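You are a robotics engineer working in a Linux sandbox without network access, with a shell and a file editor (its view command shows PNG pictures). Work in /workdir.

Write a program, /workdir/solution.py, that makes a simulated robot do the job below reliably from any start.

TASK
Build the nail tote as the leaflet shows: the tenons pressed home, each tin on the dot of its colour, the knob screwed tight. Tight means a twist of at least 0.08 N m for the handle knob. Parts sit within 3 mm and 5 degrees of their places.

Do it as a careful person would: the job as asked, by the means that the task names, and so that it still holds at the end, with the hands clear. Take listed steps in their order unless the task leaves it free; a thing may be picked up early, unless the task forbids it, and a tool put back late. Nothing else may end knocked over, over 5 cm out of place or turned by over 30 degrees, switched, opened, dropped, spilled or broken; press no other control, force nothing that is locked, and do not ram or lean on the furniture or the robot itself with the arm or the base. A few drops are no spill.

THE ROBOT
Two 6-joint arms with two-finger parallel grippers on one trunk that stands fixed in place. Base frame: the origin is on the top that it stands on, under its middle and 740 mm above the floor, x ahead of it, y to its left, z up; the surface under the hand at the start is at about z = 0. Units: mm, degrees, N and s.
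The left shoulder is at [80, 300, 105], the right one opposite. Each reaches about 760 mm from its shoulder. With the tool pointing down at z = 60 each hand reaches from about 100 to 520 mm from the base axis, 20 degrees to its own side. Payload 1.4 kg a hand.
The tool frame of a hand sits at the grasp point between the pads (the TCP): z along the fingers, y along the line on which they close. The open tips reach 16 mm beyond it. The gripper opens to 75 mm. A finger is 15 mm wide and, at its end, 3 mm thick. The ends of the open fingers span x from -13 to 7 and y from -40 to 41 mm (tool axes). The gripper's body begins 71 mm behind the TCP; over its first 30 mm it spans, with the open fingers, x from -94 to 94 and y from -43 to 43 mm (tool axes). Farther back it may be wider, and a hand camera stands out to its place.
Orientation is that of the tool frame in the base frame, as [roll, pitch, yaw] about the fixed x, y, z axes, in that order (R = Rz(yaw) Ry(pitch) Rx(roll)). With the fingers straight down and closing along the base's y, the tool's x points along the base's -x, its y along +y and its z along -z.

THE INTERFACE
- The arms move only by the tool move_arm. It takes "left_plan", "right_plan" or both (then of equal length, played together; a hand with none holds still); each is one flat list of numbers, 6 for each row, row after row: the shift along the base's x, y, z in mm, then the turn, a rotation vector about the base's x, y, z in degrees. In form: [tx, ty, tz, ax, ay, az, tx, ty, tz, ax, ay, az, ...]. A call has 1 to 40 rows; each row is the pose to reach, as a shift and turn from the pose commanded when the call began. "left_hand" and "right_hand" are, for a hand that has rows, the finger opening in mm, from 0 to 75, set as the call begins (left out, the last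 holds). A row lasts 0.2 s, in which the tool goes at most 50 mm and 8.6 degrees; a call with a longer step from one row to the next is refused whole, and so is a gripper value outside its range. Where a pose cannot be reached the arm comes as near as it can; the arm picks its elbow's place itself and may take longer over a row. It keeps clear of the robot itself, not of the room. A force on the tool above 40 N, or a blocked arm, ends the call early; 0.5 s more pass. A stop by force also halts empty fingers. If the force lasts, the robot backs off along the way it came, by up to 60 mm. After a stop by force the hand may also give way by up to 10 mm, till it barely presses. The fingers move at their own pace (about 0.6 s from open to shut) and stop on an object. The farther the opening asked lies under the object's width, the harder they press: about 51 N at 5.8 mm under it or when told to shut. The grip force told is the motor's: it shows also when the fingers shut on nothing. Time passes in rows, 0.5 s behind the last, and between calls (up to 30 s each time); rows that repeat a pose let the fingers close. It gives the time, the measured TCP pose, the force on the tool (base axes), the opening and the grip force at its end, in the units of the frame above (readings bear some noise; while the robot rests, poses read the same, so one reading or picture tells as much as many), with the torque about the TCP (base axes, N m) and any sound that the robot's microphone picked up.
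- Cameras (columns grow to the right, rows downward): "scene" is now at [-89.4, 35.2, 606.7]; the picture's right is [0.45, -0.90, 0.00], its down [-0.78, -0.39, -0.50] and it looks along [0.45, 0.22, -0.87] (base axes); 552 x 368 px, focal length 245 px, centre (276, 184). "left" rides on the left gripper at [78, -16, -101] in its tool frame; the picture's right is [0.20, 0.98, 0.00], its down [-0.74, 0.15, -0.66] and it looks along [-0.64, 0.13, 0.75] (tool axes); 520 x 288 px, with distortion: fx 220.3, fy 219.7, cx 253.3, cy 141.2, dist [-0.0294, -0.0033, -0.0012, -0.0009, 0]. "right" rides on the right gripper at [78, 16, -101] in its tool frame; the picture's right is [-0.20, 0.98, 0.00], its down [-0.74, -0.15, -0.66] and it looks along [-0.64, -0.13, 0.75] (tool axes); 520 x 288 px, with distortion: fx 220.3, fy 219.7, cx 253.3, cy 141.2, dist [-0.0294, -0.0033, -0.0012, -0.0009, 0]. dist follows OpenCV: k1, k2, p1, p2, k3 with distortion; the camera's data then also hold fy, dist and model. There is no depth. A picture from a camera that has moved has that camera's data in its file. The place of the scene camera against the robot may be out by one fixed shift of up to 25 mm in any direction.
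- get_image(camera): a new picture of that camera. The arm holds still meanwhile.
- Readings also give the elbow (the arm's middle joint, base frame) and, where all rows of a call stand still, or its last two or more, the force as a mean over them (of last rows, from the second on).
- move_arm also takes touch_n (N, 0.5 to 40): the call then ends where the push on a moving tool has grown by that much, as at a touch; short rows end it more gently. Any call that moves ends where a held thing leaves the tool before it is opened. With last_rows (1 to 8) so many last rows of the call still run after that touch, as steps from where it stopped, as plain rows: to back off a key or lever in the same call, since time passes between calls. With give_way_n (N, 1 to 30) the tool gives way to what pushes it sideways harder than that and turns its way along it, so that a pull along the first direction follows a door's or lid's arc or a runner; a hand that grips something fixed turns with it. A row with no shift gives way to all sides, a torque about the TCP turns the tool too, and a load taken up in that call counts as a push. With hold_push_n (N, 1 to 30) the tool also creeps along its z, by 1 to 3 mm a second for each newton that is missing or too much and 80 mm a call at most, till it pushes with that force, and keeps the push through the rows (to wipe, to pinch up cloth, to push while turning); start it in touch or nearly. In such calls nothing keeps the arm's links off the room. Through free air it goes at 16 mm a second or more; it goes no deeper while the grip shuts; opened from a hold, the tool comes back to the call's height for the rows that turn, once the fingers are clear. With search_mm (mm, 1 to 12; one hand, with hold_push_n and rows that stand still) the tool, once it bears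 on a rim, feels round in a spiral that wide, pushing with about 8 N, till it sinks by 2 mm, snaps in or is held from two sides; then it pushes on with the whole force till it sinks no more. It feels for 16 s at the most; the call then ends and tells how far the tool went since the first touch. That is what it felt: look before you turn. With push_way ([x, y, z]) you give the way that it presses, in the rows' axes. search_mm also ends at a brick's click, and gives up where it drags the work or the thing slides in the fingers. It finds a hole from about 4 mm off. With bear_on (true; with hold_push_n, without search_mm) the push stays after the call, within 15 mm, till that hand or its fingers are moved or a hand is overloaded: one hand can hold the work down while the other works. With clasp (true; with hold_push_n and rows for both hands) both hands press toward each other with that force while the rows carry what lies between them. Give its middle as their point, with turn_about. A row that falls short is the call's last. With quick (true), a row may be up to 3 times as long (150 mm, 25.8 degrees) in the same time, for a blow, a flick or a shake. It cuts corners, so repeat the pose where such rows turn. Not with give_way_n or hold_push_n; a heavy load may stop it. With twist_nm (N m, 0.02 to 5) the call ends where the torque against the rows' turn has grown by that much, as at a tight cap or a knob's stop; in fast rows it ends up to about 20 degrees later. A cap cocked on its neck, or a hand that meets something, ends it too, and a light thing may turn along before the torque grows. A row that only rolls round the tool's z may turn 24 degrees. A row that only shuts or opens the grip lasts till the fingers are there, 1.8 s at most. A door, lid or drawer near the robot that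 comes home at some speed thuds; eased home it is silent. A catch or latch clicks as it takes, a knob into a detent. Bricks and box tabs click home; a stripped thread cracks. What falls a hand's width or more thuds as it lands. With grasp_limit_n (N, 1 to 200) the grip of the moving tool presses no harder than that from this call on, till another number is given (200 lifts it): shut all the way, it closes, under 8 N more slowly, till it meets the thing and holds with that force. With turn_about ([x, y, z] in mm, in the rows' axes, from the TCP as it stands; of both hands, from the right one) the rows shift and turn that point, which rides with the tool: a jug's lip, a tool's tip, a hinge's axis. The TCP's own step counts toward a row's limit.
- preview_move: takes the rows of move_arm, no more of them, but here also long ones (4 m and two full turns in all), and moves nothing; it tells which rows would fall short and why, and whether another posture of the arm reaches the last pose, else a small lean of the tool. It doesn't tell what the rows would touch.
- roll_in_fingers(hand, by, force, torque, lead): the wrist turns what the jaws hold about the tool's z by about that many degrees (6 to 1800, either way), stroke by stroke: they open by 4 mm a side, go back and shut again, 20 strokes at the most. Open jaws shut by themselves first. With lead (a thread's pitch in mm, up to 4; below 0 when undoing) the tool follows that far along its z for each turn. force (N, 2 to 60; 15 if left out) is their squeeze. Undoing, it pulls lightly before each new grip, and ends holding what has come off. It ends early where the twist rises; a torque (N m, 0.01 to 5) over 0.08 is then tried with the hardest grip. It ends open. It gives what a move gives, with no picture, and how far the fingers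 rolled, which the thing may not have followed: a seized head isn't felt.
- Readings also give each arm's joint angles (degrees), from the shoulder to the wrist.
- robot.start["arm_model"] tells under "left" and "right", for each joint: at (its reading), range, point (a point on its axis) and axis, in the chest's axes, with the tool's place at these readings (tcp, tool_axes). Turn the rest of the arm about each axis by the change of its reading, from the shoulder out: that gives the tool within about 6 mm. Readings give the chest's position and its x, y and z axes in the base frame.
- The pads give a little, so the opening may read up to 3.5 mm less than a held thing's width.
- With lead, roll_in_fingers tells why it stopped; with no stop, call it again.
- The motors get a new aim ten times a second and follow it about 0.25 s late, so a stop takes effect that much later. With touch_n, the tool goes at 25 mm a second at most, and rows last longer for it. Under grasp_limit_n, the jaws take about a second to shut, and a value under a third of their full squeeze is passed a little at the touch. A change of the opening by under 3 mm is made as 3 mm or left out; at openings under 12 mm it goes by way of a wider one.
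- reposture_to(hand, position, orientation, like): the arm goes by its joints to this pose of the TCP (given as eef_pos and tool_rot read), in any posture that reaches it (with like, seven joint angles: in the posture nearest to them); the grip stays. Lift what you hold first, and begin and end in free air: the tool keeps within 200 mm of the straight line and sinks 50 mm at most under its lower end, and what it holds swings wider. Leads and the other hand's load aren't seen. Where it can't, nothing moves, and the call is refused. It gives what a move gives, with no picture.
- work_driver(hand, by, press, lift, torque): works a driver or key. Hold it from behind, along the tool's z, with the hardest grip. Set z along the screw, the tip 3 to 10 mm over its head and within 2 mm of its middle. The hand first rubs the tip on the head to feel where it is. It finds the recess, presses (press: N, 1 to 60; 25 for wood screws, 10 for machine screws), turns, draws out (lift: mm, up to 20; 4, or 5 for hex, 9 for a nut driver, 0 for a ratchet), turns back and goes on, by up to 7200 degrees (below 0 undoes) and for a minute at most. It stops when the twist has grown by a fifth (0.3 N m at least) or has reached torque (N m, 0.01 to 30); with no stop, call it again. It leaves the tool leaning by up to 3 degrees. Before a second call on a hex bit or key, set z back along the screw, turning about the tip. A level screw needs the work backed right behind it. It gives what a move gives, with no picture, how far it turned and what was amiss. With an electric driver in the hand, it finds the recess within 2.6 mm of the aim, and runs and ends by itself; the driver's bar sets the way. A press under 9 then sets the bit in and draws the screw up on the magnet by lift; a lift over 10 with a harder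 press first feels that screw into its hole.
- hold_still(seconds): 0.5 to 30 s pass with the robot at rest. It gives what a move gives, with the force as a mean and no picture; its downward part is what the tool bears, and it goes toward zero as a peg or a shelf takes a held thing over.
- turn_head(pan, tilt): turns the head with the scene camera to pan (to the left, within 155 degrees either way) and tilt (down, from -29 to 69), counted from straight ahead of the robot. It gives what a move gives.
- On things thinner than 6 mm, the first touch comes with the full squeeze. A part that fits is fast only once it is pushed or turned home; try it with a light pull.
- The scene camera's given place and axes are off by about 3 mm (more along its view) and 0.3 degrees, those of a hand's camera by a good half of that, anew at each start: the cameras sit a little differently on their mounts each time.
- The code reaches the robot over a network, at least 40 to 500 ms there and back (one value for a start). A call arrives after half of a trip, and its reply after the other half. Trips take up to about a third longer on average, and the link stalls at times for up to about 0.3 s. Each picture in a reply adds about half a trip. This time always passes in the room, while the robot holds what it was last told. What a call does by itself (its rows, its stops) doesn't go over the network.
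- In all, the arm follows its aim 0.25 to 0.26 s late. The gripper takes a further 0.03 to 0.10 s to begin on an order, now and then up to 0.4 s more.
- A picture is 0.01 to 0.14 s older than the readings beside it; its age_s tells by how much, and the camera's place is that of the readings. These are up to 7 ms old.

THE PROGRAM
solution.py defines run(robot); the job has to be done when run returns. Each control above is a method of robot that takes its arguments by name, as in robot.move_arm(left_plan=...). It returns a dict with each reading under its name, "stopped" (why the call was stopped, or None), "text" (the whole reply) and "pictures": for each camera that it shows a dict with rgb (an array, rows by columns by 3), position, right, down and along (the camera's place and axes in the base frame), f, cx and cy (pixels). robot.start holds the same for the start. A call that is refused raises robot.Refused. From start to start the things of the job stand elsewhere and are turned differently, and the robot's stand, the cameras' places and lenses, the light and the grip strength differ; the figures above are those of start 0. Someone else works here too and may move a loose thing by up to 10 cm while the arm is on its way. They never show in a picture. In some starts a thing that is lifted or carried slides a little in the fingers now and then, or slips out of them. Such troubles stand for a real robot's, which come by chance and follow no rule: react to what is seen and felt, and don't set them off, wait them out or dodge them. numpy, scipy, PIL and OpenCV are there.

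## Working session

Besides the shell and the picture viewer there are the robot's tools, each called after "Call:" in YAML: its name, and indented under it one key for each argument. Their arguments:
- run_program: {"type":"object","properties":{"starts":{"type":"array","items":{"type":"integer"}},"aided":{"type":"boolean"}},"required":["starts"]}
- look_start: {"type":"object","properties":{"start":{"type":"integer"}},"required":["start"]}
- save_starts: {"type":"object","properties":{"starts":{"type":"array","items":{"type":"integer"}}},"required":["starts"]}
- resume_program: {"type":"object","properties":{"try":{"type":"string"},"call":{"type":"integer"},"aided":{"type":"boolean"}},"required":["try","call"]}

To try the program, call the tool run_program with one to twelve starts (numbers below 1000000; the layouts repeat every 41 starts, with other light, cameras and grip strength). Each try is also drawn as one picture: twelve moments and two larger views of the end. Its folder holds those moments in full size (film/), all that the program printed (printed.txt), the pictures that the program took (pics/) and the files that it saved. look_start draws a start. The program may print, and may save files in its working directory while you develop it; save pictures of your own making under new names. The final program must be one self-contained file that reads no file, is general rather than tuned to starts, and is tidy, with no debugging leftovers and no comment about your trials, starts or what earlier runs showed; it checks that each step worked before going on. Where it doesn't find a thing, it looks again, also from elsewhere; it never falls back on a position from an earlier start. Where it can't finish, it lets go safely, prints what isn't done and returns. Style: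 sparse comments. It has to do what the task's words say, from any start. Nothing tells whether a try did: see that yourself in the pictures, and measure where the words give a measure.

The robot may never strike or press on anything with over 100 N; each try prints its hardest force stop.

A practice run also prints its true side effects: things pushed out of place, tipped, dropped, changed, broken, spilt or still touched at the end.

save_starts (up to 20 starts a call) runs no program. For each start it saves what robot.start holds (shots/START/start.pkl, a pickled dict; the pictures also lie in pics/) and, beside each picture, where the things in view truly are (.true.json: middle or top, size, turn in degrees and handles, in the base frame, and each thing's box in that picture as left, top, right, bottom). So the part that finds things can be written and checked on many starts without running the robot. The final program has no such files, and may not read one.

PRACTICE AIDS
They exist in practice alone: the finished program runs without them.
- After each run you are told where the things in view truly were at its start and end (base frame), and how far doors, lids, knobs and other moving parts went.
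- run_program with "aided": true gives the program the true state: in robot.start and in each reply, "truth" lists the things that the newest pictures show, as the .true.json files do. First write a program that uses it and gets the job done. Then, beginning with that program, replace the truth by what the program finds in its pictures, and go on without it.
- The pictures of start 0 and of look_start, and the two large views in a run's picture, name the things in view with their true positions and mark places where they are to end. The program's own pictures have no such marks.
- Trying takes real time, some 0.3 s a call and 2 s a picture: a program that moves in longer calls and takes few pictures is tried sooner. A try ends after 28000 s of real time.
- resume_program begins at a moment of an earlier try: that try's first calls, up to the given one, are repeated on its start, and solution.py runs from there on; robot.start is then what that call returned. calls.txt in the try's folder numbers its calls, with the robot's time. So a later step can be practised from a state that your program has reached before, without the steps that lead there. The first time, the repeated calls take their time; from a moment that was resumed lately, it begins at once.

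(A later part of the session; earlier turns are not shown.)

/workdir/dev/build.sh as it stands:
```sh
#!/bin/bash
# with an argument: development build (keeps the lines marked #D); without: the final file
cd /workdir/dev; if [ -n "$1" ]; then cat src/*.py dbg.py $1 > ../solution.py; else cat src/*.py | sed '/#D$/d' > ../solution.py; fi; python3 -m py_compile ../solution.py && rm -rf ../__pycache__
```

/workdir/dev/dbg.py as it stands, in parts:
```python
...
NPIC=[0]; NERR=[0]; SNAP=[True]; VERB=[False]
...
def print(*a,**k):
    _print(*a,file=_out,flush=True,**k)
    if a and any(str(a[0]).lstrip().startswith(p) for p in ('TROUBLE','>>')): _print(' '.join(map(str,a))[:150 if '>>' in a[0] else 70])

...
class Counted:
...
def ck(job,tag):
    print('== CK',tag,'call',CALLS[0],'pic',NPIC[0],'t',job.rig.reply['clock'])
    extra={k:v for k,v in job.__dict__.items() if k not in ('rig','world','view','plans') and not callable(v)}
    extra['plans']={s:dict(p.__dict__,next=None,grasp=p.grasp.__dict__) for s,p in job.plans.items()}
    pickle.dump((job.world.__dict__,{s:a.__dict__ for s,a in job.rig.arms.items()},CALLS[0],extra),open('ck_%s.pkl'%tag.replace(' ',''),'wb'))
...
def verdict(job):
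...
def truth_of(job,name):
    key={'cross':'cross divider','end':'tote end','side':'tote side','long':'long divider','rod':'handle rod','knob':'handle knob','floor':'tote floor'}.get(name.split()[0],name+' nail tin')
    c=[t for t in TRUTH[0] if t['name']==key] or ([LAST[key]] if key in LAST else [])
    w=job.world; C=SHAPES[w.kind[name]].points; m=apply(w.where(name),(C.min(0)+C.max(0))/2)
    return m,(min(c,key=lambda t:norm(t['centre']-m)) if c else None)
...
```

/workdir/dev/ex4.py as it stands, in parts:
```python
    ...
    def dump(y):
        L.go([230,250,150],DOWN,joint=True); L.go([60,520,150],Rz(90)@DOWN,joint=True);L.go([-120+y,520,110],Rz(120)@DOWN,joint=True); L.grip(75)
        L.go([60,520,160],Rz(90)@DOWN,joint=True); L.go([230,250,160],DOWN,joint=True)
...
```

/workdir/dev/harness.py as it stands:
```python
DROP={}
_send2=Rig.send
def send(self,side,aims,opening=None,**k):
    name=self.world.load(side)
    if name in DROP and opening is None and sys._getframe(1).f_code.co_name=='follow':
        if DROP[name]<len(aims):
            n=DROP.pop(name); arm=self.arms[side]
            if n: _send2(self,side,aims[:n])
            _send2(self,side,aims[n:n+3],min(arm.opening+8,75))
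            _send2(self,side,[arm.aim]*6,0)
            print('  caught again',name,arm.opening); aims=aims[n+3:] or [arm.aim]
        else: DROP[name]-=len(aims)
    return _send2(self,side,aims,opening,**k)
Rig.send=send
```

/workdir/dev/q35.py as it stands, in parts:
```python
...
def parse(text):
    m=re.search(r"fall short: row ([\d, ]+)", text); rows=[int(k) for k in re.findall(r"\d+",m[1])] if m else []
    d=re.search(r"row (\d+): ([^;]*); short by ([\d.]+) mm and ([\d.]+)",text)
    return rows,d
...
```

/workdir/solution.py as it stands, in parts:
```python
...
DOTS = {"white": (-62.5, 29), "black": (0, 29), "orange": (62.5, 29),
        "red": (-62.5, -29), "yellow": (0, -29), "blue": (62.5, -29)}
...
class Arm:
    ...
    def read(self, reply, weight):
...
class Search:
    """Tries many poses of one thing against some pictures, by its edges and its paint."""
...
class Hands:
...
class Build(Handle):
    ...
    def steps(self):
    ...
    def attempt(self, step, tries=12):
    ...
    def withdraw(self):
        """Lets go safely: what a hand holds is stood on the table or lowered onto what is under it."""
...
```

```bash
cd /workdir/dev; cat src/j_handle.py; cat ex19.py
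```

```text
# ---------------------------------------------------------------- the handle

ROD_TIP, STUD_TIP, ROD_HALFWAY, ROD_HOME = 103.0, 113.0, -84.0, 1.0
ROLL_FROM, ROLL_TO = -15, 105


class Handle(Job):
    knob_started = False

    def rod_at(self, plan, tip, roll=0.0):
        """The tool pose that holds the rod level with the end of its shaft at this point of the tote."""
        return self.tool_for("rod", pose(Rx(roll), tip) @ shift(-ROD_TIP, 0, 0) @ plan.turn_to)

    def rod_tip(self):
        return apply(self.in_tote("rod"), [ROD_TIP, 0, 0])

    def feed_rod(self, plan, x, pace=8):
        self.rig.line(plan.side, self.rod_at(plan, [x, 0, ROD_Z]), pace)
        self.world.doubt("floor", [2, 0.7, 0, 0, 0, 0.3])
        self.world.unsettle("rod", 0.7)
        self.look_both(plan.side)
        return self.rod_tip()[0]

    def wriggle_rod(self, plan, face):
        """Leans the rod's end lightly on the rim of the hole, and circles and rolls it until it slips in."""
        rig, side, aim = self.rig, plan.side, np.array([face + 4, 0, ROD_Z])
        tip, push = apply(self.world.value["rod"], [ROD_TIP, 0, 0]), 1.5 * self.world.where("floor")[:3, 0]
        rig.settle(side, self.rod_at(plan, aim - [7, 0, 0]), 0.8, tip, (1, 0.25, 1, 0.4, 0.4, 0.4), 3)
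        log = [self.rod_tip() - [face, 0, ROD_Z]]  #D
        shares = (0.25, 0.5, 0.75, 1)
        rig.guide(side, [self.rod_at(plan, aim - [7 * (1 - t), 0, 0]) for t in shares], np.outer(shares, push), tip)
        for turns in np.arange(1, 31).reshape(3, 10) / 10:
            log.append(self.rod_tip() - [face, 0, ROD_Z])  #D
            if self.rod_tip()[0] > face + 5.5:
                break
            poses = [self.rod_at(plan, aim + Rx(360 * t)[1] * 1.7 * t, 9 * np.sin(2 * np.pi * t)) for t in turns]
            rig.guide(side, poses, [push] * 10, tip)
        print("  wriggle", *log, self.rod_tip() - [face, 0, ROD_Z])  #D

    def thread_rod(self, plan, face, stop):
        """Feeds the held rod through the hole that opens at x = face, until its middle is at stop."""
        side = plan.side
        self.feed_rod(plan, self.rod_tip()[0])
        self.feed_rod(plan, face - 20)
        self.watch(OTHER[side], apply(self.world.where("floor"), [[face - k, 0, ROD_Z] for k in (15, 30, 60)]),
                   30 * SIGN[side], 40, 170, [self.rod_at(plan, [face + 16, 0, ROD_Z])])
        self.look_both(side)
        for attempt in range(9):
            for depth in (-14, -4)[attempt % 3 > 0:]:
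                self.feed_rod(plan, face + depth)
            self.wriggle_rod(plan, face)
            if self.rod_tip()[0] > face + 3.5 and self.feed_rod(plan, face + 13, 4) > face + 8:
                break
        else:
            raise Trouble("the rod does not go through its hole")
        ends = [self.rod_at(plan, [x, 0, ROD_Z]) for x in np.linspace(face + 16, stop + ROD_TIP, 3)]
        self.watch(OTHER[side], apply(self.world.where("floor"), [[stop + STUD_TIP, 0, ROD_Z]]), 30 * SIGN[side], 40, 170, ends)
        for spare in (5, 7, 9):
            self.feed_rod(plan, stop + ROD_TIP, 10)
            print("  rod", offset(self.in_tote("rod")))  #D
            if self.in_tote("rod")[0, 3] > stop - spare:
                return
        raise Trouble("the rod sticks in its hole")

    def plan_rod(self, places, x, lift):
        goal = self.world.where("floor") @ shift(x, 0, ROD_Z)
        return self.plan("rod", rod_grasps(*places), LEANS, goal, LEANS, (lift, 0), ("left",))

    def in_line(self, name):
        """Whether this is the rod or the knob, and at the handle's line."""
        x, y, z = self.rod_tip() if name == "rod" else self.in_tote(name)[:3, 3]
        return name in ("rod", "knob") and abs(x) < END_X + 45 and np.hypot(y, z - ROD_Z) < 15

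    def start_rod(self):
        """Feeds the rod through the first end, as far as the hand can follow it."""
        world = self.world

        def planner():
            return self.plan_rod([(-36, 180), (-25, 180)], ROD_HALFWAY, 40)

        if not self.in_line("rod"):
            self.make_handy("rod", planner, 2)
        plan = planner()
        if not self.in_line("rod"):
            self.pick("rod", plan, 40)
            self.go(plan.side, self.rod_at(plan, [-END_X - 36, 0, ROD_Z]))
        self.thread_rod(plan, -END_X - 6, ROD_HALFWAY)
        self.leave_rod()

    def leave_rod(self):
        x = self.in_tote("rod")[0, 3]
        if x < -15:
            self.world.put("rod", pose(Ry(2), [x, 0, ROD_Z]), [2, 1, 1, 0, 2.5, 2], "floor")
        else:
            self.world.put("rod", shift(ROD_HOME, 0, ROD_Z - 0.4), [1.5, 0.3, 0.2, 0, 0.1, 0.1], "floor")
        self.release("left")

    def fit_rod(self):
        if not self.in_line("rod") or self.world.load("left") and self.plans["left"].grasp.G[0, 3] < 0:
            self.start_rod()
        plan = self.plan_rod([(30, 0), (30, 180), (15, 0)], ROD_HOME, 0)
        self.take("rod", plan)
        self.thread_rod(plan, END_X - 6, ROD_HOME + 2)
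        self.leave_rod()

    def knob_face(self):
        """The middle of the knob's flat face, in the right tool's frame."""
        held = self.world.load("right") == "knob"
        return (self.world.value["knob"] if held else inv(self.plans["right"].grasp.G))[:3, 3]

    def knob_at(self, gap, roll):
        """The right tool's pose with the knob's flat face this far from the rod's shoulder."""
        middle = pose(Ry(-90) @ Rz(roll + 180), [self.rod_tip()[0] + gap, 0, ROD_Z - 0.3])
        return self.world.where("floor") @ middle @ shift(*-self.knob_face())

    def knob_gap(self):
        return self.in_tote("knob")[0, 3] - self.rod_tip()[0]

    def plan_knob(self):
        here = self.world.where("knob")
        return self.plan("knob", round_grasps("knob", (0,)), TURNS, here, TURNS, (60, 60), ("right",))

    def hold_rod(self):
        """The left hand keeps the rod from turning."""
        world = self.world
        grasps = rod_grasps((-62, 0), (-48, 180))
        self.take("rod", self.plan("rod", grasps, LEANS[2:5], world.where("rod"), STILL, (0, 0), ("left",)))

    def fit_knob(self):
        if self.world.parent["knob"] != "floor":
            self.start_knob()
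        self.tighten_knob()

    def start_knob(self):
        """Sets the knob on the stud and turns it until a light pull no longer parts the two."""
        world, rig = self.world, self.rig
        if not self.in_line("knob"):
            self.make_handy("knob", self.plan_knob)
            self.pick("knob", self.plan_knob(), 60)
            self.look("right")
            self.go("right", self.knob_at(40, ROLL_TO))
            for roll in (ROLL_TO, 45, ROLL_FROM):
                rig.line("right", self.knob_at(40, roll), 35)
                self.look("right")
        rig.line("right", self.knob_at(20, ROLL_FROM), 10)
        if not world.load("left"):
            self.watch("left", apply(world.where("floor"), [[x, 0, ROD_Z] for x in (112, 124)]), -75, 40, 150)
            self.look_both("left")
        self.knob_started = True
        self.hold_rod()
        axis = world.where("floor")[:3, 0]
        rig.press("left", 3 * axis)
        self.look("left")
        hold = world.where("left")
        for attempt in range(6):
            self.turn_knob_on(min(1.5 * attempt, 5), -(4 + attempt % 2) * axis)
            seated, gap = world.where("right"), self.knob_gap()
            rig.line("left", shift(*-9 * axis) @ hold, 3)
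            a = self.knob_gap()  #D
            rig.line("right", shift(*9 * axis) @ seated, 3)
            caught = self.knob_gap() < gap + 6
            print("  knob", round(gap, 1), round(a, 1), round(self.knob_gap(), 1), rig.miss("left", hold)[:3], rig.miss("right", seated)[:3])  #D
            rig.line("right", seated if caught else self.knob_at(30, ROLL_FROM), 30)
            rig.line("left", hold, 3)
            if caught:
                return world.put("knob", pose(Ry(90), [END_X + 10, 0, ROD_Z]), [0.3, 0.3, 2, 0, 0, 0], "floor")
            rig.press("left", 3 * axis)
        raise Trouble("the knob does not catch its thread")

    def turn_knob_on(self, radius, push):
        """One stroke with the knob pushed onto the stud, circling by radius to find it."""
        rig = self.rig
        for gap in (20, 13):
            rig.line("right", self.knob_at(gap, ROLL_FROM), 6)
            self.look("right")
            face = self.knob_face()
            rig.settle("right", self.knob_at(gap, ROLL_FROM), 0.7, face, (1, 0.25, 1, 0.4, 0.05, 0.4), 4)
        rig.guide("right", [self.knob_at(gap, ROLL_FROM) for gap in (12, 11, 10, 9, 8)], np.outer((0, 0, 0.5, 1, 1), push), face)
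        for t in np.linspace(0, 1, 31)[1:].reshape(3, 10):
            circling = circle(radius, n=10) * np.sin(np.pi * np.minimum(1.5 * t, 1))[:, None]
            rolls = ROLL_FROM + (ROLL_TO - ROLL_FROM) * t
            rig.guide("right", [self.knob_at(8, roll) @ shift(*xy, 0) for roll, xy in zip(rolls, circling)], [push] * 10, face)

    def stroke(self, roll, opening, **options):
        rig, arm = self.rig, self.rig.arms["right"]
        start = heading((inv(self.knob_at(0, 0)) @ self.world.where("right"))[:, 0])
        path = [rig.reading_for("right", self.knob_at(0, start + (roll - start) * t)) for t in rig.easing(15)]
        return rig.send("right", [arm.aim] * 3 + arm.lead(path), opening, **options)

    def tighten_knob(self):
        """Screws the knob on, stroke by stroke, until it has held against the twist three times running."""
        world, rig, arm = self.world, self.rig, self.rig.arms["right"]
        axis, tight = world.where("floor")[:3, 0], 0
        self.hold_rod()
        if norm(rig.miss("right", self.knob_at(0, 0), self.knob_face())[:3]) > 20:
            self.go("right", self.knob_at(40, ROLL_FROM), opening=44)
            self.look("right")
            rig.line("right", self.knob_at(0, ROLL_FROM), 8)
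        for k in range(40):
            self.stroke(ROLL_FROM, 44)
            if k % 3 == 0:
                world.unsettle("floor", 0.7)
                self.look_both("right")
            rig.settle("right", self.knob_at(0, ROLL_FROM), 1.5, self.knob_face(), (1, 0.5, 1, 0.4, 0.05, 0.4), 2)
            stopped = self.stroke(ROLL_TO, 0, twist_nm=0.2)["stopped"]
            if arm.opening < 20:
                raise Dropped("knob")
            twist = (arm.torque - rig.arms["left"].torque) @ axis / 2
            print("  stroke", k, round(twist, 2), bool(stopped), arm.opening)  #D
            tight = tight + 1 if stopped or twist > 0.13 else 0
            if tight == 3:
                break
        else:
            raise Trouble("the knob does not get tight")
        self.leave_knob()
        self.leave_rod()

    def leave_knob(self):
        self.rig.relax("right")
        self.rig.grip("right", 44)
        self.rig.line("right", self.world.where("right") @ shift(0, 0, -40), 14)


@guarded
def run(robot):
    job=Build(Counted(robot)); w=job.world
    try:
        for tag,step in job.steps():
            ck(job,tag); job.attempt(step)
        ck(job,'done'); print('>> DONE',job.rig.reply['clock'])
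    finally:
        job.withdraw(); verdict(job)
```

```bash
cd /workdir/dev; cat src/f_rig.py
```

```text
# ---------------------------------------------------------------- moving the arms

class Trouble(Exception):
    """A step did not work."""


class Blocked(Trouble):
    """An arm finds no free way."""


class Lost(Trouble):
    """A thing is not where it was thought to be."""

    def __init__(self, name):
        super().__init__(f"the {name} is not where it was")
        self.name = name


class Dropped(Lost):
    """A thing has left the fingers."""


class Arm:
    """One arm's readings and its command. The joints stick: each trails its command by a band that grows with load."""

    STIFFNESS = np.array([80, 80, 80, 10, 10, 10]) * 1000 * np.radians(1) ** 2

    def __init__(self, side):
        self.side, self.command, self.friction = side, None, np.ones(6)

    def read(self, reply, weight):
        roll, pitch, yaw = reply[self.side + "_tool_rot"]
        self.pose = pose(Rz(yaw) @ Ry(pitch) @ Rx(roll), reply[self.side + "_eef_pos"])
        self.q = ik(self.side, self.pose)
        self.opening = float(reply[self.side + "_gripper_width"])
        self.force, self.torque = (np.array(reply[f"{self.side}_ft_{k}"], float) for k in ("force", "torque"))
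        self.bias = weight * jacobian(self.side, self.q)[2] / self.STIFFNESS
        if self.command is None:
            self.command = self.pose

    @property
    def aim(self):
        return ik(self.side, self.command)

    @property
    def lag(self):
        return self.aim - self.q - self.bias

    def band(self, q):
        return self.friction * ([0.45, 0.32, 0.42, 0.83, 0.85, 0.95] + abs(burden(self.side, q)) * [0, 0.13, 0.13, 0.4, 0.5, 0])

    def lead(self, path):
        """Joint commands that draw the joints along this path in spite of their friction."""
        at, aim, out = self.q.copy(), self.aim, []
        for q in path:
            moves = abs(q - at) > 0.1
            aim = np.where(moves, q + self.bias + self.band(q) * np.sign(q - at), aim)
            at = np.where(moves, q, at)
            out.append(aim)
        return out

    def learn(self, way):
        """Adapts to the lag of the joints that have just been moving the given way."""
        miss = np.clip(self.lag * way / self.band(self.q) - 1, -0.6, 0.6) * abs(way)
        self.friction = np.clip(self.friction + 0.07 * miss, 0.6, 1.6)


class Rig:
    """The robot as the job uses it: poses are true ones, as far as the filter knows them."""

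    def __init__(self, robot):
        self.robot, self.world = robot, World()
        self.arms, self.yielding, self.snaps = {side: Arm(side) for side in SIGN}, False, 0
        self.take(robot.start)

    def take(self, reply):
        self.reply = self.listen(reply)
        for side, arm in self.arms.items():
            arm.read(reply, WEIGHT.get(self.world.kind.get(self.world.load(side)), 0.2))
            self.world.arm_moved(side, arm.q, arm.lag, arm.opening)
        return reply

    def listen(self, reply):
        self.snaps += "snap" in reply["text"]
        return reply

    def view(self, camera, picture=None, masked=True):
        view = View(camera, picture or self.listen(self.robot.get_image(camera=camera))["pictures"][camera])
        if camera in SIGN and camera not in self.world.mount:
            self.world.mount[camera] = inv(self.arms[camera].pose) @ view.read
        if masked:
            back = inv(self.world.eye(view))
            for side in SIGN:
                for hull in gripper_hulls(self.arms[side].opening):
                    view.mask(apply(back @ self.world.where(side), hull))
                if side != camera:
                    for ball in Room.arm_balls(self.world, side):
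                        if ball[3] > 10:
                            view.mask(apply(back, ball[:3]) + np.c_[circle(ball[3], n=10), np.zeros(10)])
        return view

    def send(self, side, aims, opening=None, **options):
        """Plays joint commands as rows, 40 to a call. Returns the last reply."""
        arm, poses = self.arms[side], []
        last = arm.command
        for q in aims:
            T = fk(side, np.clip(q, LIMITS[:, 0] + 0.7, LIMITS[:, 1] - 0.7))
            step = offset(inv(last) @ T)
            n = int(max(norm(step[:3]) / 46, norm(step[3:]) / 8)) + 1
            poses += [blend(last, T, (k + 1) / n) for k in range(n)]
            last = T
        while poses:
            n = next((k for k, T in enumerate(poses[:40]) if norm(vrot(T[:3, :3] @ arm.command[:3, :3].T)) > 150), 40)
            chunk, poses = self.vet(side, poses[:n]), poses[n:]
            hand = {} if opening is None else {side + "_hand": float(opening)}
            reply = self.take(self.robot.move_arm(**self.rows(side, chunk), **hand, **options))
            arm.command, stop, short = chunk[-1], reply["stopped"], "out of reach" in reply["text"]
            if stop or short:
                self.anchor()
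            load = self.world.load(side)
            if load and arm.opening < 2.5:
                raise Dropped(load)
            if short:
                self.world.shunned[side].append(arm.q)
                raise Blocked(f"the {side} arm fell short")
            if stop and "torque grew" not in stop:
                raise Trouble(stop)
        return reply

    def rows(self, side, poses):
        start = self.arms[side].command
        rows = [np.r_[T[:3, 3] - start[:3, 3], vrot(T[:3, :3] @ start[:3, :3].T)] for T in poses]
        return {side + "_plan": np.ravel(rows).tolist()}

    def vet(self, side, poses):
        """Checks rows that come near the robot itself. An idle other arm makes way for them."""
        gaps = Room(self.world, side).apart(ik(side, np.array(poses)))
        if gaps.min() > 25:
            return poses
        if gaps.min() < min(gaps[0], 6 - Room.BERTH) and self.make_way(side):
            return self.vet(side, poses)
        text = self.robot.preview_move(**self.rows(side, poses))["text"]
        short = re.search(r"fall short: row ([\d, ]+)", text)
        if not short:
            return poses
        print("  !! preview", text[:200])  #D
        rows = [int(row) for row in re.findall(r"\d+", short[1])]
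        if rows[-1] == len(rows) < len(poses):
            step = offset(inv(self.arms[side].command) @ poses[len(rows)])
            if norm(step[:3]) < 49 and norm(step[3:]) < 8.5:
                return poses[len(rows):]
        if "other arm" in text and self.make_way(side):
            return self.vet(side, poses)
        self.shun(side, ik(side, poses[rows[0] - 1]))
        raise Blocked(f"the {side} arm would meet the robot")

    def shun(self, side, q):
        """Keeps later plans off a refused posture, and off the place where it came nearest to the robot's body."""
        world, body = self.world, self.world.body[side]
        world.shunned[side].append(q)
        points, radii = Room.balls(side, np.eye(4), hand_balls(side, world.opening[side]), q)
        probes = points[:, None] + np.eye(4, 3, -1)
        gaps = np.minimum((norm(probes[:, :, None] - body[:, :3]) - body[:, 3]).min(-1), mount_gaps(probes))
        i = (gaps[:, 0] - radii).argmin()
        if gaps[i, 0] - radii[i] < 18:
            world.body[side] = np.r_[body, [[*(points[i] + unit(gaps[i, 0] - gaps[i, 1:]) * (radii[i] + 12)), 16]]]

    def make_way(self, side):
        other = OTHER[side]
        if self.yielding or self.busy(other) or self.parked(other):
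            return False
        print("  make way", other)  #D
        self.yielding = True
        try:
            self.go(other, PARKED[other])
        finally:
            self.yielding = False
        return True

    def busy(self, side):
        return self.reply[side + "_grip_force"] > 10 and self.arms[side].opening > 2.5

    def parked(self, side):
        return norm(self.miss(side, PARKED[side])) < 30

    def anchor(self):
        """Sets the commands of both arms afresh where they stand."""
        for side, arm in self.arms.items():
            arm.command = arm.pose
            with contextlib.suppress(self.robot.Refused):
                self.take(self.robot.reposture_to(hand=side, position=list(self.reply[side + "_eef_pos"]),
                                                  orientation=list(self.reply[side + "_tool_rot"]),
                                                  like=list(self.reply[side + "_joint angles"])))

    def reading_for(self, side, T):
        arm, world = self.arms[side], self.world
        back = inv(world.base(side))
        q = arm.q + ik(side, back @ T) - ik(side, back @ world.where(side))
        return q - sag(side, q) + sag(side, arm.q)

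    def follow(self, side, path, opening=None, **options):
        arm = self.arms[side]
        before = ([arm.q] + list(path))[max(0, len(path) - 3)]
        reply = self.send(side, arm.lead(path), opening, **options)
        arm.learn(np.sign(path[-1] - before) * (abs(path[-1] - before) > 0.5))
        return reply

    @staticmethod
    def easing(rows):
        """Shares of the way, row by row, for a move that starts and ends gently."""
        n = int(np.ceil(rows)) + (2 if rows > 1 else 0)
        speed = np.minimum(np.minimum(np.arange(n) + 1, n - np.arange(n) - 0.5) / 2.2, 1)
        return np.cumsum(speed) / speed.sum()

    def line(self, side, T, pace=25.0, opening=None, **options):
        """Takes the tool to pose T; the hand, or what it holds, goes straight."""
        load = self.world.load(side)
        held = self.world.value[load] if load else np.eye(4)
        start = self.world.where(side)
        step = offset(inv(start) @ T)
        shares = self.easing(max(norm(step[:3]) / pace, norm(step[3:]) / (pace / 5), 0.1))
        path = [self.reading_for(side, blend(start @ held, T @ held, t) @ inv(held)) for t in shares]
        return self.follow(side, path, opening, **options)

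    def go(self, side, T, opening=None, without=(), pace=36.0):
        """Takes the tool to pose T, round whatever is in the way."""
        width = max(opening or 0, self.arms[side].opening)
        room, alone = Room(self.world, side, width, without), Room(self.world, side, width, (OTHER[side], *without))
        start, goal = room.joints(self.world.where(side)), room.joints(T)
        if room.slack(goal) < 0 or room.gaps(goal[None])[0] < min(alone.gaps(goal[None])[0], 12):
            raise Blocked(f"the {side} arm cannot stand there")
        path, spare = room.route(start, goal)
        if spare < -5:
            raise Blocked(f"the {side} arm finds no way")
        tools = fk(side, path)
        steps = np.array([offset(inv(a) @ b) for a, b in zip(tools, tools[1:])])
        rows = np.r_[0, np.cumsum(np.maximum(norm(steps[:, :3]), 5.5 * norm(steps[:, 3:])) / pace + 1e-4)]
        timed = np.array([np.interp(self.easing(rows[-1]) * rows[-1], rows, q) for q in path.T]).T
        self.follow(side, [self.reading_for(side, room.base @ fk(side, q)) for q in timed], opening)

    def lever(self, side, point):
        """The Jacobian for a point that rides with the tool."""
        arm = self.arms[side]
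        J = jacobian(side, arm.q)
        J[:3] += np.radians(np.cross(J[3:].T, arm.pose[:3, :3] @ point)).T
        return J

    def press(self, side, force, point=(0, 0, 0), rows=4):
        """Builds up a force at a point of the tool, by letting each joint's command run ahead."""
        arm = self.arms[side]
        lag = self.lever(side, point)[:3].T @ force / Arm.STIFFNESS
        goal = arm.q + arm.bias + lag + arm.band(arm.q) * np.tanh(lag)
        return self.send(side, [arm.aim + (goal - arm.aim) * min(1, (k + 1) / rows) for k in range(rows + 1)])

    def guide(self, side, poses, forces, point):
        """Takes the tool through poses, row by row, while a point of it pushes with the given forces."""
        J = self.lever(side, point)[:3]
        aims = self.arms[side].lead([self.reading_for(side, T) for T in poses])
        return self.send(side, [aim + J.T @ force / Arm.STIFFNESS for aim, force in zip(aims, forces)])

    def relax(self, side):
        arm = self.arms[side]
        self.send(side, [arm.aim + (arm.q + arm.bias - arm.aim) * t for t in (0.5, 1)])

    def miss(self, side, T, point=(0, 0, 0)):
        """How far a point of the tool, and the tool's turn, are from where they would be at pose T."""
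        now = self.world.where(side)
        return np.r_[apply(T, point) - apply(now, point), vrot(T[:3, :3] @ now[:3, :3].T)]

    def settle(self, side, T, within=0.7, point=(0, 0, 0), weights=(1, 1, 0.4, 1, 1, 1), tries=5):
        """Closes the last millimetre, with as few joints as will do."""
        arm, weights = self.arms[side], np.array(weights, float)
        for _ in range(tries):
            miss = self.miss(side, T, point) * weights
            if norm(miss) < within:
                return True
            J = self.lever(side, point) * weights[:, None]
            best = (np.inf, None)
            for free in itertools.product((False, True), repeat=6):
                free = np.array(free)
                step = np.zeros(6)
                step[free] = np.linalg.lstsq(J[:, free], miss, rcond=None)[0]
                cost = norm(J @ step - miss) ** 2 + (0.13 * norm(J.T[free])) @ (0.13 * norm(J.T[free]))
                best = min(best, (cost, step), key=lambda b: b[0])
            step, band = best[1], arm.band(arm.q)
            way = np.sign(step)
            lag = arm.lag * way
            ahead = np.where(lag > 0.3 * band, np.clip(lag, 0.7 * lag + 0.3 * band, 1.6 * band + 1.2), band)
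            ahead += np.minimum(0.85 * abs(step), 3) + World.PLAY * (1 - np.tanh(3 * lag))
            self.send(side, [np.where(step == 0, arm.aim, arm.q + arm.bias + way * ahead)] * 2)
        return norm(self.miss(side, T, point) * weights) < within

    def grip(self, side, opening, **options):
        self.send(side, [self.arms[side].aim] * 4, opening, **options)
        return self.arms[side].opening
```

```bash
cd /workdir/dev; cat >> dbg.py <<'EOF'
_hunt=Hands.hunt; _add=Search.add; HP=[]
def add(self,view): HP.append(NPIC[0]); return _add(self,view)
Search.add=add
def hunt(self,name,near,seeds):
    HP.clear()
    try: return _hunt(self,name,near,seeds)
    finally:
        m,t=truth_of(self,name)
        if t and HP: pickle.dump((name,near,list(HP),t['centre'],t['tilt']),open('h%03d.pkl'%HP[0],'wb'))
Hands.hunt=hunt
EOF
cat harness.py > ex26.py; cat >> ex26.py <<'EOF'
@guarded
def run(robot):
    job=Build(Counted(robot)); w=job.world; rng=np.random.default_rng(int(robot.start['pictures']['scene']['rgb'].sum()))
    panels=rng.random()<.42; print('>> mode',panels)
    try:
        for tag,step in job.steps():
            name=tag.replace(' tin','')
            if panels and tag.endswith('tin'): break
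            if rng.random()<({'floor':.4,'cross':.2,'end':.6,'long':.6,'side':.5} if panels else {'rod':.6,'knob':.6,**{d:.4 for d in DOTS}}).get(name.split()[0],0): DROP[name]=int(rng.integers(3,17))
            ck(job,tag); job.attempt(step,7); DROP.clear()
        ck(job,'done'); print('>> DONE',job.rig.reply['clock'])
    finally:
        job.withdraw(); panels or verdict(job)
EOF
./build.sh ex26.py; python3 -c "
import ast;ast.parse(open('/workdir/solution.py').read())"; OMP_NUM_THREADS=1 python3 dry.py 15 7
```

```text
15 t=929 cpu 18 picks 22 previews 46
7 t=891 cpu 18 picks 21 previews 50
```

Call:
run_program:
  starts: [0,1,2,5,7,8,9,10,13,14,15,17]
  aided: true

```text
start 0: the program ran to its end; ended at 1041 s after 441 calls; force stops 0; side effects: none; picture: runs/053_start0/film.png
truly, at the start (base frame, mm): tote floor middle [210.0, 120.0, 7.0], turned -90.0 degrees; long divider middle [335.0, 90.0, 24.0], turned -90.0 degrees; tote side middle [375.0, 90.0, 24.0], turned -90.0 degrees; tote side middle [415.0, 90.0, 24.0], turned -90.0 degrees; red nail tin middle [83.0, 18.0, 29.0], turned 103.0 degrees; yellow nail tin middle [91.0, 168.0, 29.0], turned -138.0 degrees; blue nail tin middle [350.0, -83.0, 29.0], turned 155.0 degrees; white nail tin middle [211.0, -56.0, 29.0], turned 26.0 degrees; black nail tin middle [86.0, -154.0, 29.0], turned -18.0 degrees; orange nail tin middle [215.0, -147.0, 29.0], turned 33.0 degrees; handle rod middle [359.0, 340.0, 22.0], turned 0.0 degrees; cross divider middle [210.0, 297.0, 30.0], turned -90.0 degrees; cross divider middle [210.0, 339.0, 30.0], turned -90.0 degrees; tote end middle [210.0, 381.0, 87.0], turned -90.0 degrees; tote end middle [210.0, 423.0, 87.0], turned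 -90.0 degrees; handle knob middle [209.0, -220.0, 11.0], turned -140.0 degrees
truly, at the end (base frame, mm): tote floor middle [228.0, 84.0, 7.0], turned -91.0 degrees; long divider middle [228.0, 84.0, 34.0], turned -91.0 degrees; tote side middle [286.0, 83.0, 34.0], turned -91.0 degrees; tote side middle [170.0, 85.0, 34.0], turned -91.0 degrees; red nail tin middle [83.0, 18.0, 29.0], turned 103.0 degrees; yellow nail tin middle [91.0, 168.0, 29.0], turned -138.0 degrees; blue nail tin middle [350.0, -83.0, 29.0], turned 155.0 degrees; white nail tin middle [280.0, -186.0, 29.0], turned -7.0 degrees; black nail tin middle [86.0, -154.0, 29.0], turned -18.0 degrees; orange nail tin middle [215.0, -147.0, 29.0], turned 33.0 degrees; handle rod middle [359.0, 340.0, 22.0], turned 0.0 degrees; cross divider middle [229.0, 115.0, 28.0], turned -91.0 degrees; cross divider middle [228.0, 53.0, 28.0], turned -91.0 degrees; tote end middle [227.0, -12.0, 85.0], turned -91.0 degrees; tote end middle [230.0, 180.0, 85.0], turned -91.0 degrees; handle knob middle [209.0, -220.0, 11.0], turned -140.0 degrees
>> mode False
  TROUBLE the white is not where it was 101 [('set_tin', 2016), ('plac
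>> LOST white right t 570.3 [ 297.8 -180.3   61.4   -0.9   -0.    30.4]
>> found white [ 280.  -186.7   30.3] tilt 179 t 635 [ 0.   0.7 -1.3] 0
  TROUBLE the white is not where it was 108 [('set_tin', 2016), ('plac
>> LOST white None t 650.9 [ 281.1 -187.7   58.1  179.7    0.1    0.3]
>> found white [ 279.7 -186.3   30.9] tilt 179 t 712 [ 0.3  0.3 -1.9] 0
  TROUBLE the white is not where it was 115 [('set_tin', 2016), ('plac
>> LOST white None t 726.5 [ 281.1 -187.7   58.1  175.1  -40.9    0.9]
>> found white [ 279.9 -186.4   30.8] tilt 179 t 788 [ 0.1  0.4 -1.8] 0
  TROUBLE the white is not where it was 122 [('set_tin', 2016), ('plac
>> LOST white None t 803.4 [ 281.3 -187.5   58.2   40.4  175.1   -0.5]
>> found white [ 280.1 -186.4   30.7] tilt 179 t 866 [-0.1  0.4 -1.7] 0
  TROUBLE the white is not where it was 129 [('set_tin', 2016), ('plac
>> LOST white None t 881.8 [ 281.5 -187.7   58.1   81.7  159.7   -0.3]
>> found white [ 280.5 -186.8   30.5] tilt 179 t 943 [-0.5  0.8 -1.5] 0
  TROUBLE the white is not where it was 136 [('set_tin', 2016), ('plac
>> LOST white None t 958.5 [ 281.5 -187.5   58.3   40.4  175.    -0.6]
>> found white [ 280.5 -186.7   30.6] tilt 179 t 1020 [-0.5  0.7 -1.6] 0
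  TROUBLE the white is not where it was 143 [('set_tin', 2016), ('plac
>> LOST white None t 1035.5 [ 281.7 -187.7   58.2  177.    30.1    0.6]
>> verdict lon 0.0 sid 0.2 sid 0.2 red 174.6 yel 137.3 blu 185.1 whi 333.1 bla 293.1 ora 173.6 rod 312.3 cro 0.6 cro 0.4 end 0.2 end 0.6 kno 232.6
CRASH Lost('the white is not where it was') [('make_handy', 1968), ('move_aside', 1952), ('pick', 1881), ('take', 1852)]

start 1: the program ran to its end; ended at 2608 s after 355 calls; force stops 0; side effects: none; picture: runs/053_start1/film.png
truly, at the start (base frame, mm): tote floor middle [322.0, 139.0, 7.0], turned -94.0 degrees; long divider middle [435.0, 90.0, 24.0], turned -90.0 degrees; tote side middle [475.0, 90.0, 24.0], turned -90.0 degrees; tote side middle [515.0, 90.0, 24.0], turned -90.0 degrees; red nail tin middle [455.0, -103.0, 29.0], turned -8.0 degrees; yellow nail tin middle [385.0, -62.0, 29.0], turned -77.0 degrees; blue nail tin middle [452.0, -193.0, 29.0], turned 137.0 degrees; white nail tin middle [230.0, -38.0, 29.0], turned -170.0 degrees; black nail tin middle [89.0, 41.0, 29.0], turned -95.0 degrees; orange nail tin middle [301.0, -96.0, 29.0], turned -174.0 degrees; handle rod middle [459.0, 340.0, 22.0], turned 0.0 degrees; cross divider middle [310.0, 297.0, 30.0], turned -90.0 degrees; cross divider middle [310.0, 339.0, 30.0], turned -90.0 degrees; tote end middle [310.0, 381.0, 87.0], turned -90.0 degrees; tote end middle [310.0, 423.0, 87.0], turned -90.0 degrees; handle knob middle [123.0, 161.0, 11.0], turned 96.0 degrees
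truly, at the end (base frame, mm): tote floor middle [263.0, 66.0, 7.0], turned -91.0 degrees; long divider middle [435.0, 90.0, 24.0], turned -90.0 degrees; tote side middle [475.0, 90.0, 24.0], turned -90.0 degrees; tote side middle [515.0, 90.0, 24.0], turned -90.0 degrees; red nail tin middle [455.0, -103.0, 29.0], turned -8.0 degrees; yellow nail tin middle [385.0, -62.0, 29.0], turned -77.0 degrees; blue nail tin middle [452.0, -193.0, 29.0], turned 137.0 degrees; white nail tin middle [258.0, -206.0, 29.0], turned 159.0 degrees; black nail tin middle [89.0, 41.0, 29.0], turned -95.0 degrees; orange nail tin middle [301.0, -96.0, 29.0], turned -174.0 degrees; handle rod middle [459.0, 340.0, 22.0], turned 0.0 degrees; cross divider middle [264.0, 97.0, 28.0], turned -91.0 degrees; cross divider middle [377.0, 306.0, 40.0], turned -88.0 degrees; tote end middle [310.0, 381.0, 87.0], turned -90.0 degrees; tote end middle [310.0, 423.0, 87.0], turned -90.0 degrees; handle knob middle [123.0, 161.0, 11.0], turned 96.0 degrees
>> mode True
  TROUBLE the cross 2 is not where it was 41 [('fit_panel', 2126), ('i
>> LOST cross 2 left t 181.6 [370.5 248.9 144.9 -13.7 -29.9   2.4]
  TROUBLE the cross 2 is not where it was 67 [('recover', 2552), ('hun
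  TROUBLE the cross 2 is not where it was 93 [('recover', 2552), ('hun
  TROUBLE the cross 2 is not where it was 119 [('recover', 2552), ('hu
  TROUBLE the cross 2 is not where it was 145 [('recover', 2552), ('hu
  TROUBLE the cross 2 is not where it was 171 [('recover', 2552), ('hu
  TROUBLE the cross 2 is not where it was 197 [('recover', 2552), ('hu
CRASH Lost('the cross 2 is not where it was') [('attempt', 2571), ('recover', 2552), ('hunt', 2747), ('hunt', 1692)]

start 2: the program ran to its end; ended at 1097 s after 531 calls; force stops 0; side effects: none; picture: runs/053_start2/film.png
truly, at the start (base frame, mm): tote floor middle [207.0, 190.0, 7.0], turned -88.0 degrees; long divider middle [335.0, 140.0, 24.0], turned -90.0 degrees; tote side middle [375.0, 140.0, 24.0], turned -90.0 degrees; tote side middle [415.0, 140.0, 24.0], turned -90.0 degrees; red nail tin middle [87.0, 1.0, 29.0], turned -127.0 degrees; yellow nail tin middle [280.0, 9.0, 29.0], turned 114.0 degrees; blue nail tin middle [196.0, -186.0, 29.0], turned -138.0 degrees; white nail tin middle [200.0, -28.0, 29.0], turned 61.0 degrees; black nail tin middle [398.0, -127.0, 29.0], turned -50.0 degrees; orange nail tin middle [320.0, -151.0, 29.0], turned -135.0 degrees; handle rod middle [359.0, 390.0, 22.0], turned 0.0 degrees; cross divider middle [210.0, 347.0, 30.0], turned -90.0 degrees; cross divider middle [210.0, 389.0, 30.0], turned -90.0 degrees; tote end middle [210.0, 431.0, 87.0], turned -90.0 degrees; tote end middle [210.0, 473.0, 87.0], turned -90.0 degrees; handle knob middle [206.0, 34.0, 11.0], turned -82.0 degrees
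truly, at the end (base frame, mm): tote floor middle [228.0, 43.0, 7.0], turned -91.0 degrees; long divider middle [228.0, 44.0, 34.0], turned -91.0 degrees; tote side middle [286.0, 43.0, 34.0], turned -91.0 degrees; tote side middle [170.0, 44.0, 34.0], turned -91.0 degrees; red nail tin middle [87.0, 1.0, 29.0], turned -127.0 degrees; yellow nail tin middle [63.0, -135.0, 29.0], turned -138.0 degrees; blue nail tin middle [196.0, -186.0, 29.0], turned -138.0 degrees; white nail tin middle [180.0, -339.0, 29.0], turned 14.0 degrees; black nail tin middle [398.0, -127.0, 29.0], turned -50.0 degrees; orange nail tin middle [320.0, -151.0, 29.0], turned -135.0 degrees; handle rod middle [359.0, 390.0, 22.0], turned 0.0 degrees; cross divider middle [228.0, 74.0, 28.0], turned -91.0 degrees; cross divider middle [228.0, 12.0, 28.0], turned -91.0 degrees; tote end middle [227.0, -53.0, 85.0], turned -91.0 degrees; tote end middle [229.0, 139.0, 85.0], turned -91.0 degrees; handle knob middle [162.0, -252.0, 11.0], turned -156.0 degrees
>> mode False
  TROUBLE the white is not where it was 111 [('set_tin', 2016), ('plac
>> LOST white None t 626.5 [ 237.7 -260.2    0.     0.    -0.    15.3]
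>> found white [ 177.  -330.    29.1] tilt 180 t 711 [ 3.  -9.  -0.1] 0
  TROUBLE the white is not where it was 117 [('set_tin', 2016), ('plac
>> LOST white None t 711.2 [ 176.9 -329.8   58.1  130.4 -123.9    0.7]
>> found white [ 177.2 -328.8   29.5] tilt 180 t 785 [  2.8 -10.2  -0.5] 0
  TROUBLE the white is not where it was 123 [('set_tin', 2016), ('plac
>> LOST white None t 784.8 [ 177.1 -328.8   58.5 -106.3  145.2    0. ]
>> found white [ 177.1 -328.5   29.6] tilt 180 t 863 [  2.9 -10.5  -0.6] 0
  TROUBLE the white is not where it was 129 [('set_tin', 2016), ('plac
>> LOST white None t 862.6 [ 177.1 -328.4   58.6  152.1  -96.2    0.1]
>> found white [ 176.9 -327.8   29.8] tilt 180 t 940 [  3.1 -11.2  -0.8] 0
  TROUBLE the white is not where it was 135 [('set_tin', 2016), ('plac
>> LOST white None t 939.9 [ 177.  -327.9   58.8  152.8  -95.1   -0.5]
>> found white [ 177.1 -329.3   29.4] tilt 180 t 1018 [ 2.9 -9.7 -0.4] 0
  TROUBLE the white is not where it was 141 [('set_tin', 2016), ('plac
>> LOST white None t 1018.0 [ 177.2 -329.1   58.4  151.9  -95.8    0. ]
>> found white [ 176.9 -330.2   29.1] tilt 179 t 1094 [ 3.1 -8.8 -0.1] 0
  TROUBLE the white is not where it was 147 [('set_tin', 2016), ('plac
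>> LOST white None t 1094.5 [ 177.  -329.9   58.1  102.2 -147.6    0.5]
>> verdict lon 1.0 sid 0.6 sid 0.4 red 154.6 yel 224.7 blu 167.4 whi 451.2 bla 221.0 ora 146.5 rod 390.3 cro 0.4 cro 0.3 end 0.1 end 0.2 kno 233.9
CRASH Lost('the white is not where it was') [('set_tin', 2016), ('place_tin', 2029), ('pick', 1881), ('take', 1842)]

start 5: the program ran to its end; ended at 1138 s after 476 calls; force stops 0; side effects: none; picture: runs/053_start5/film.png
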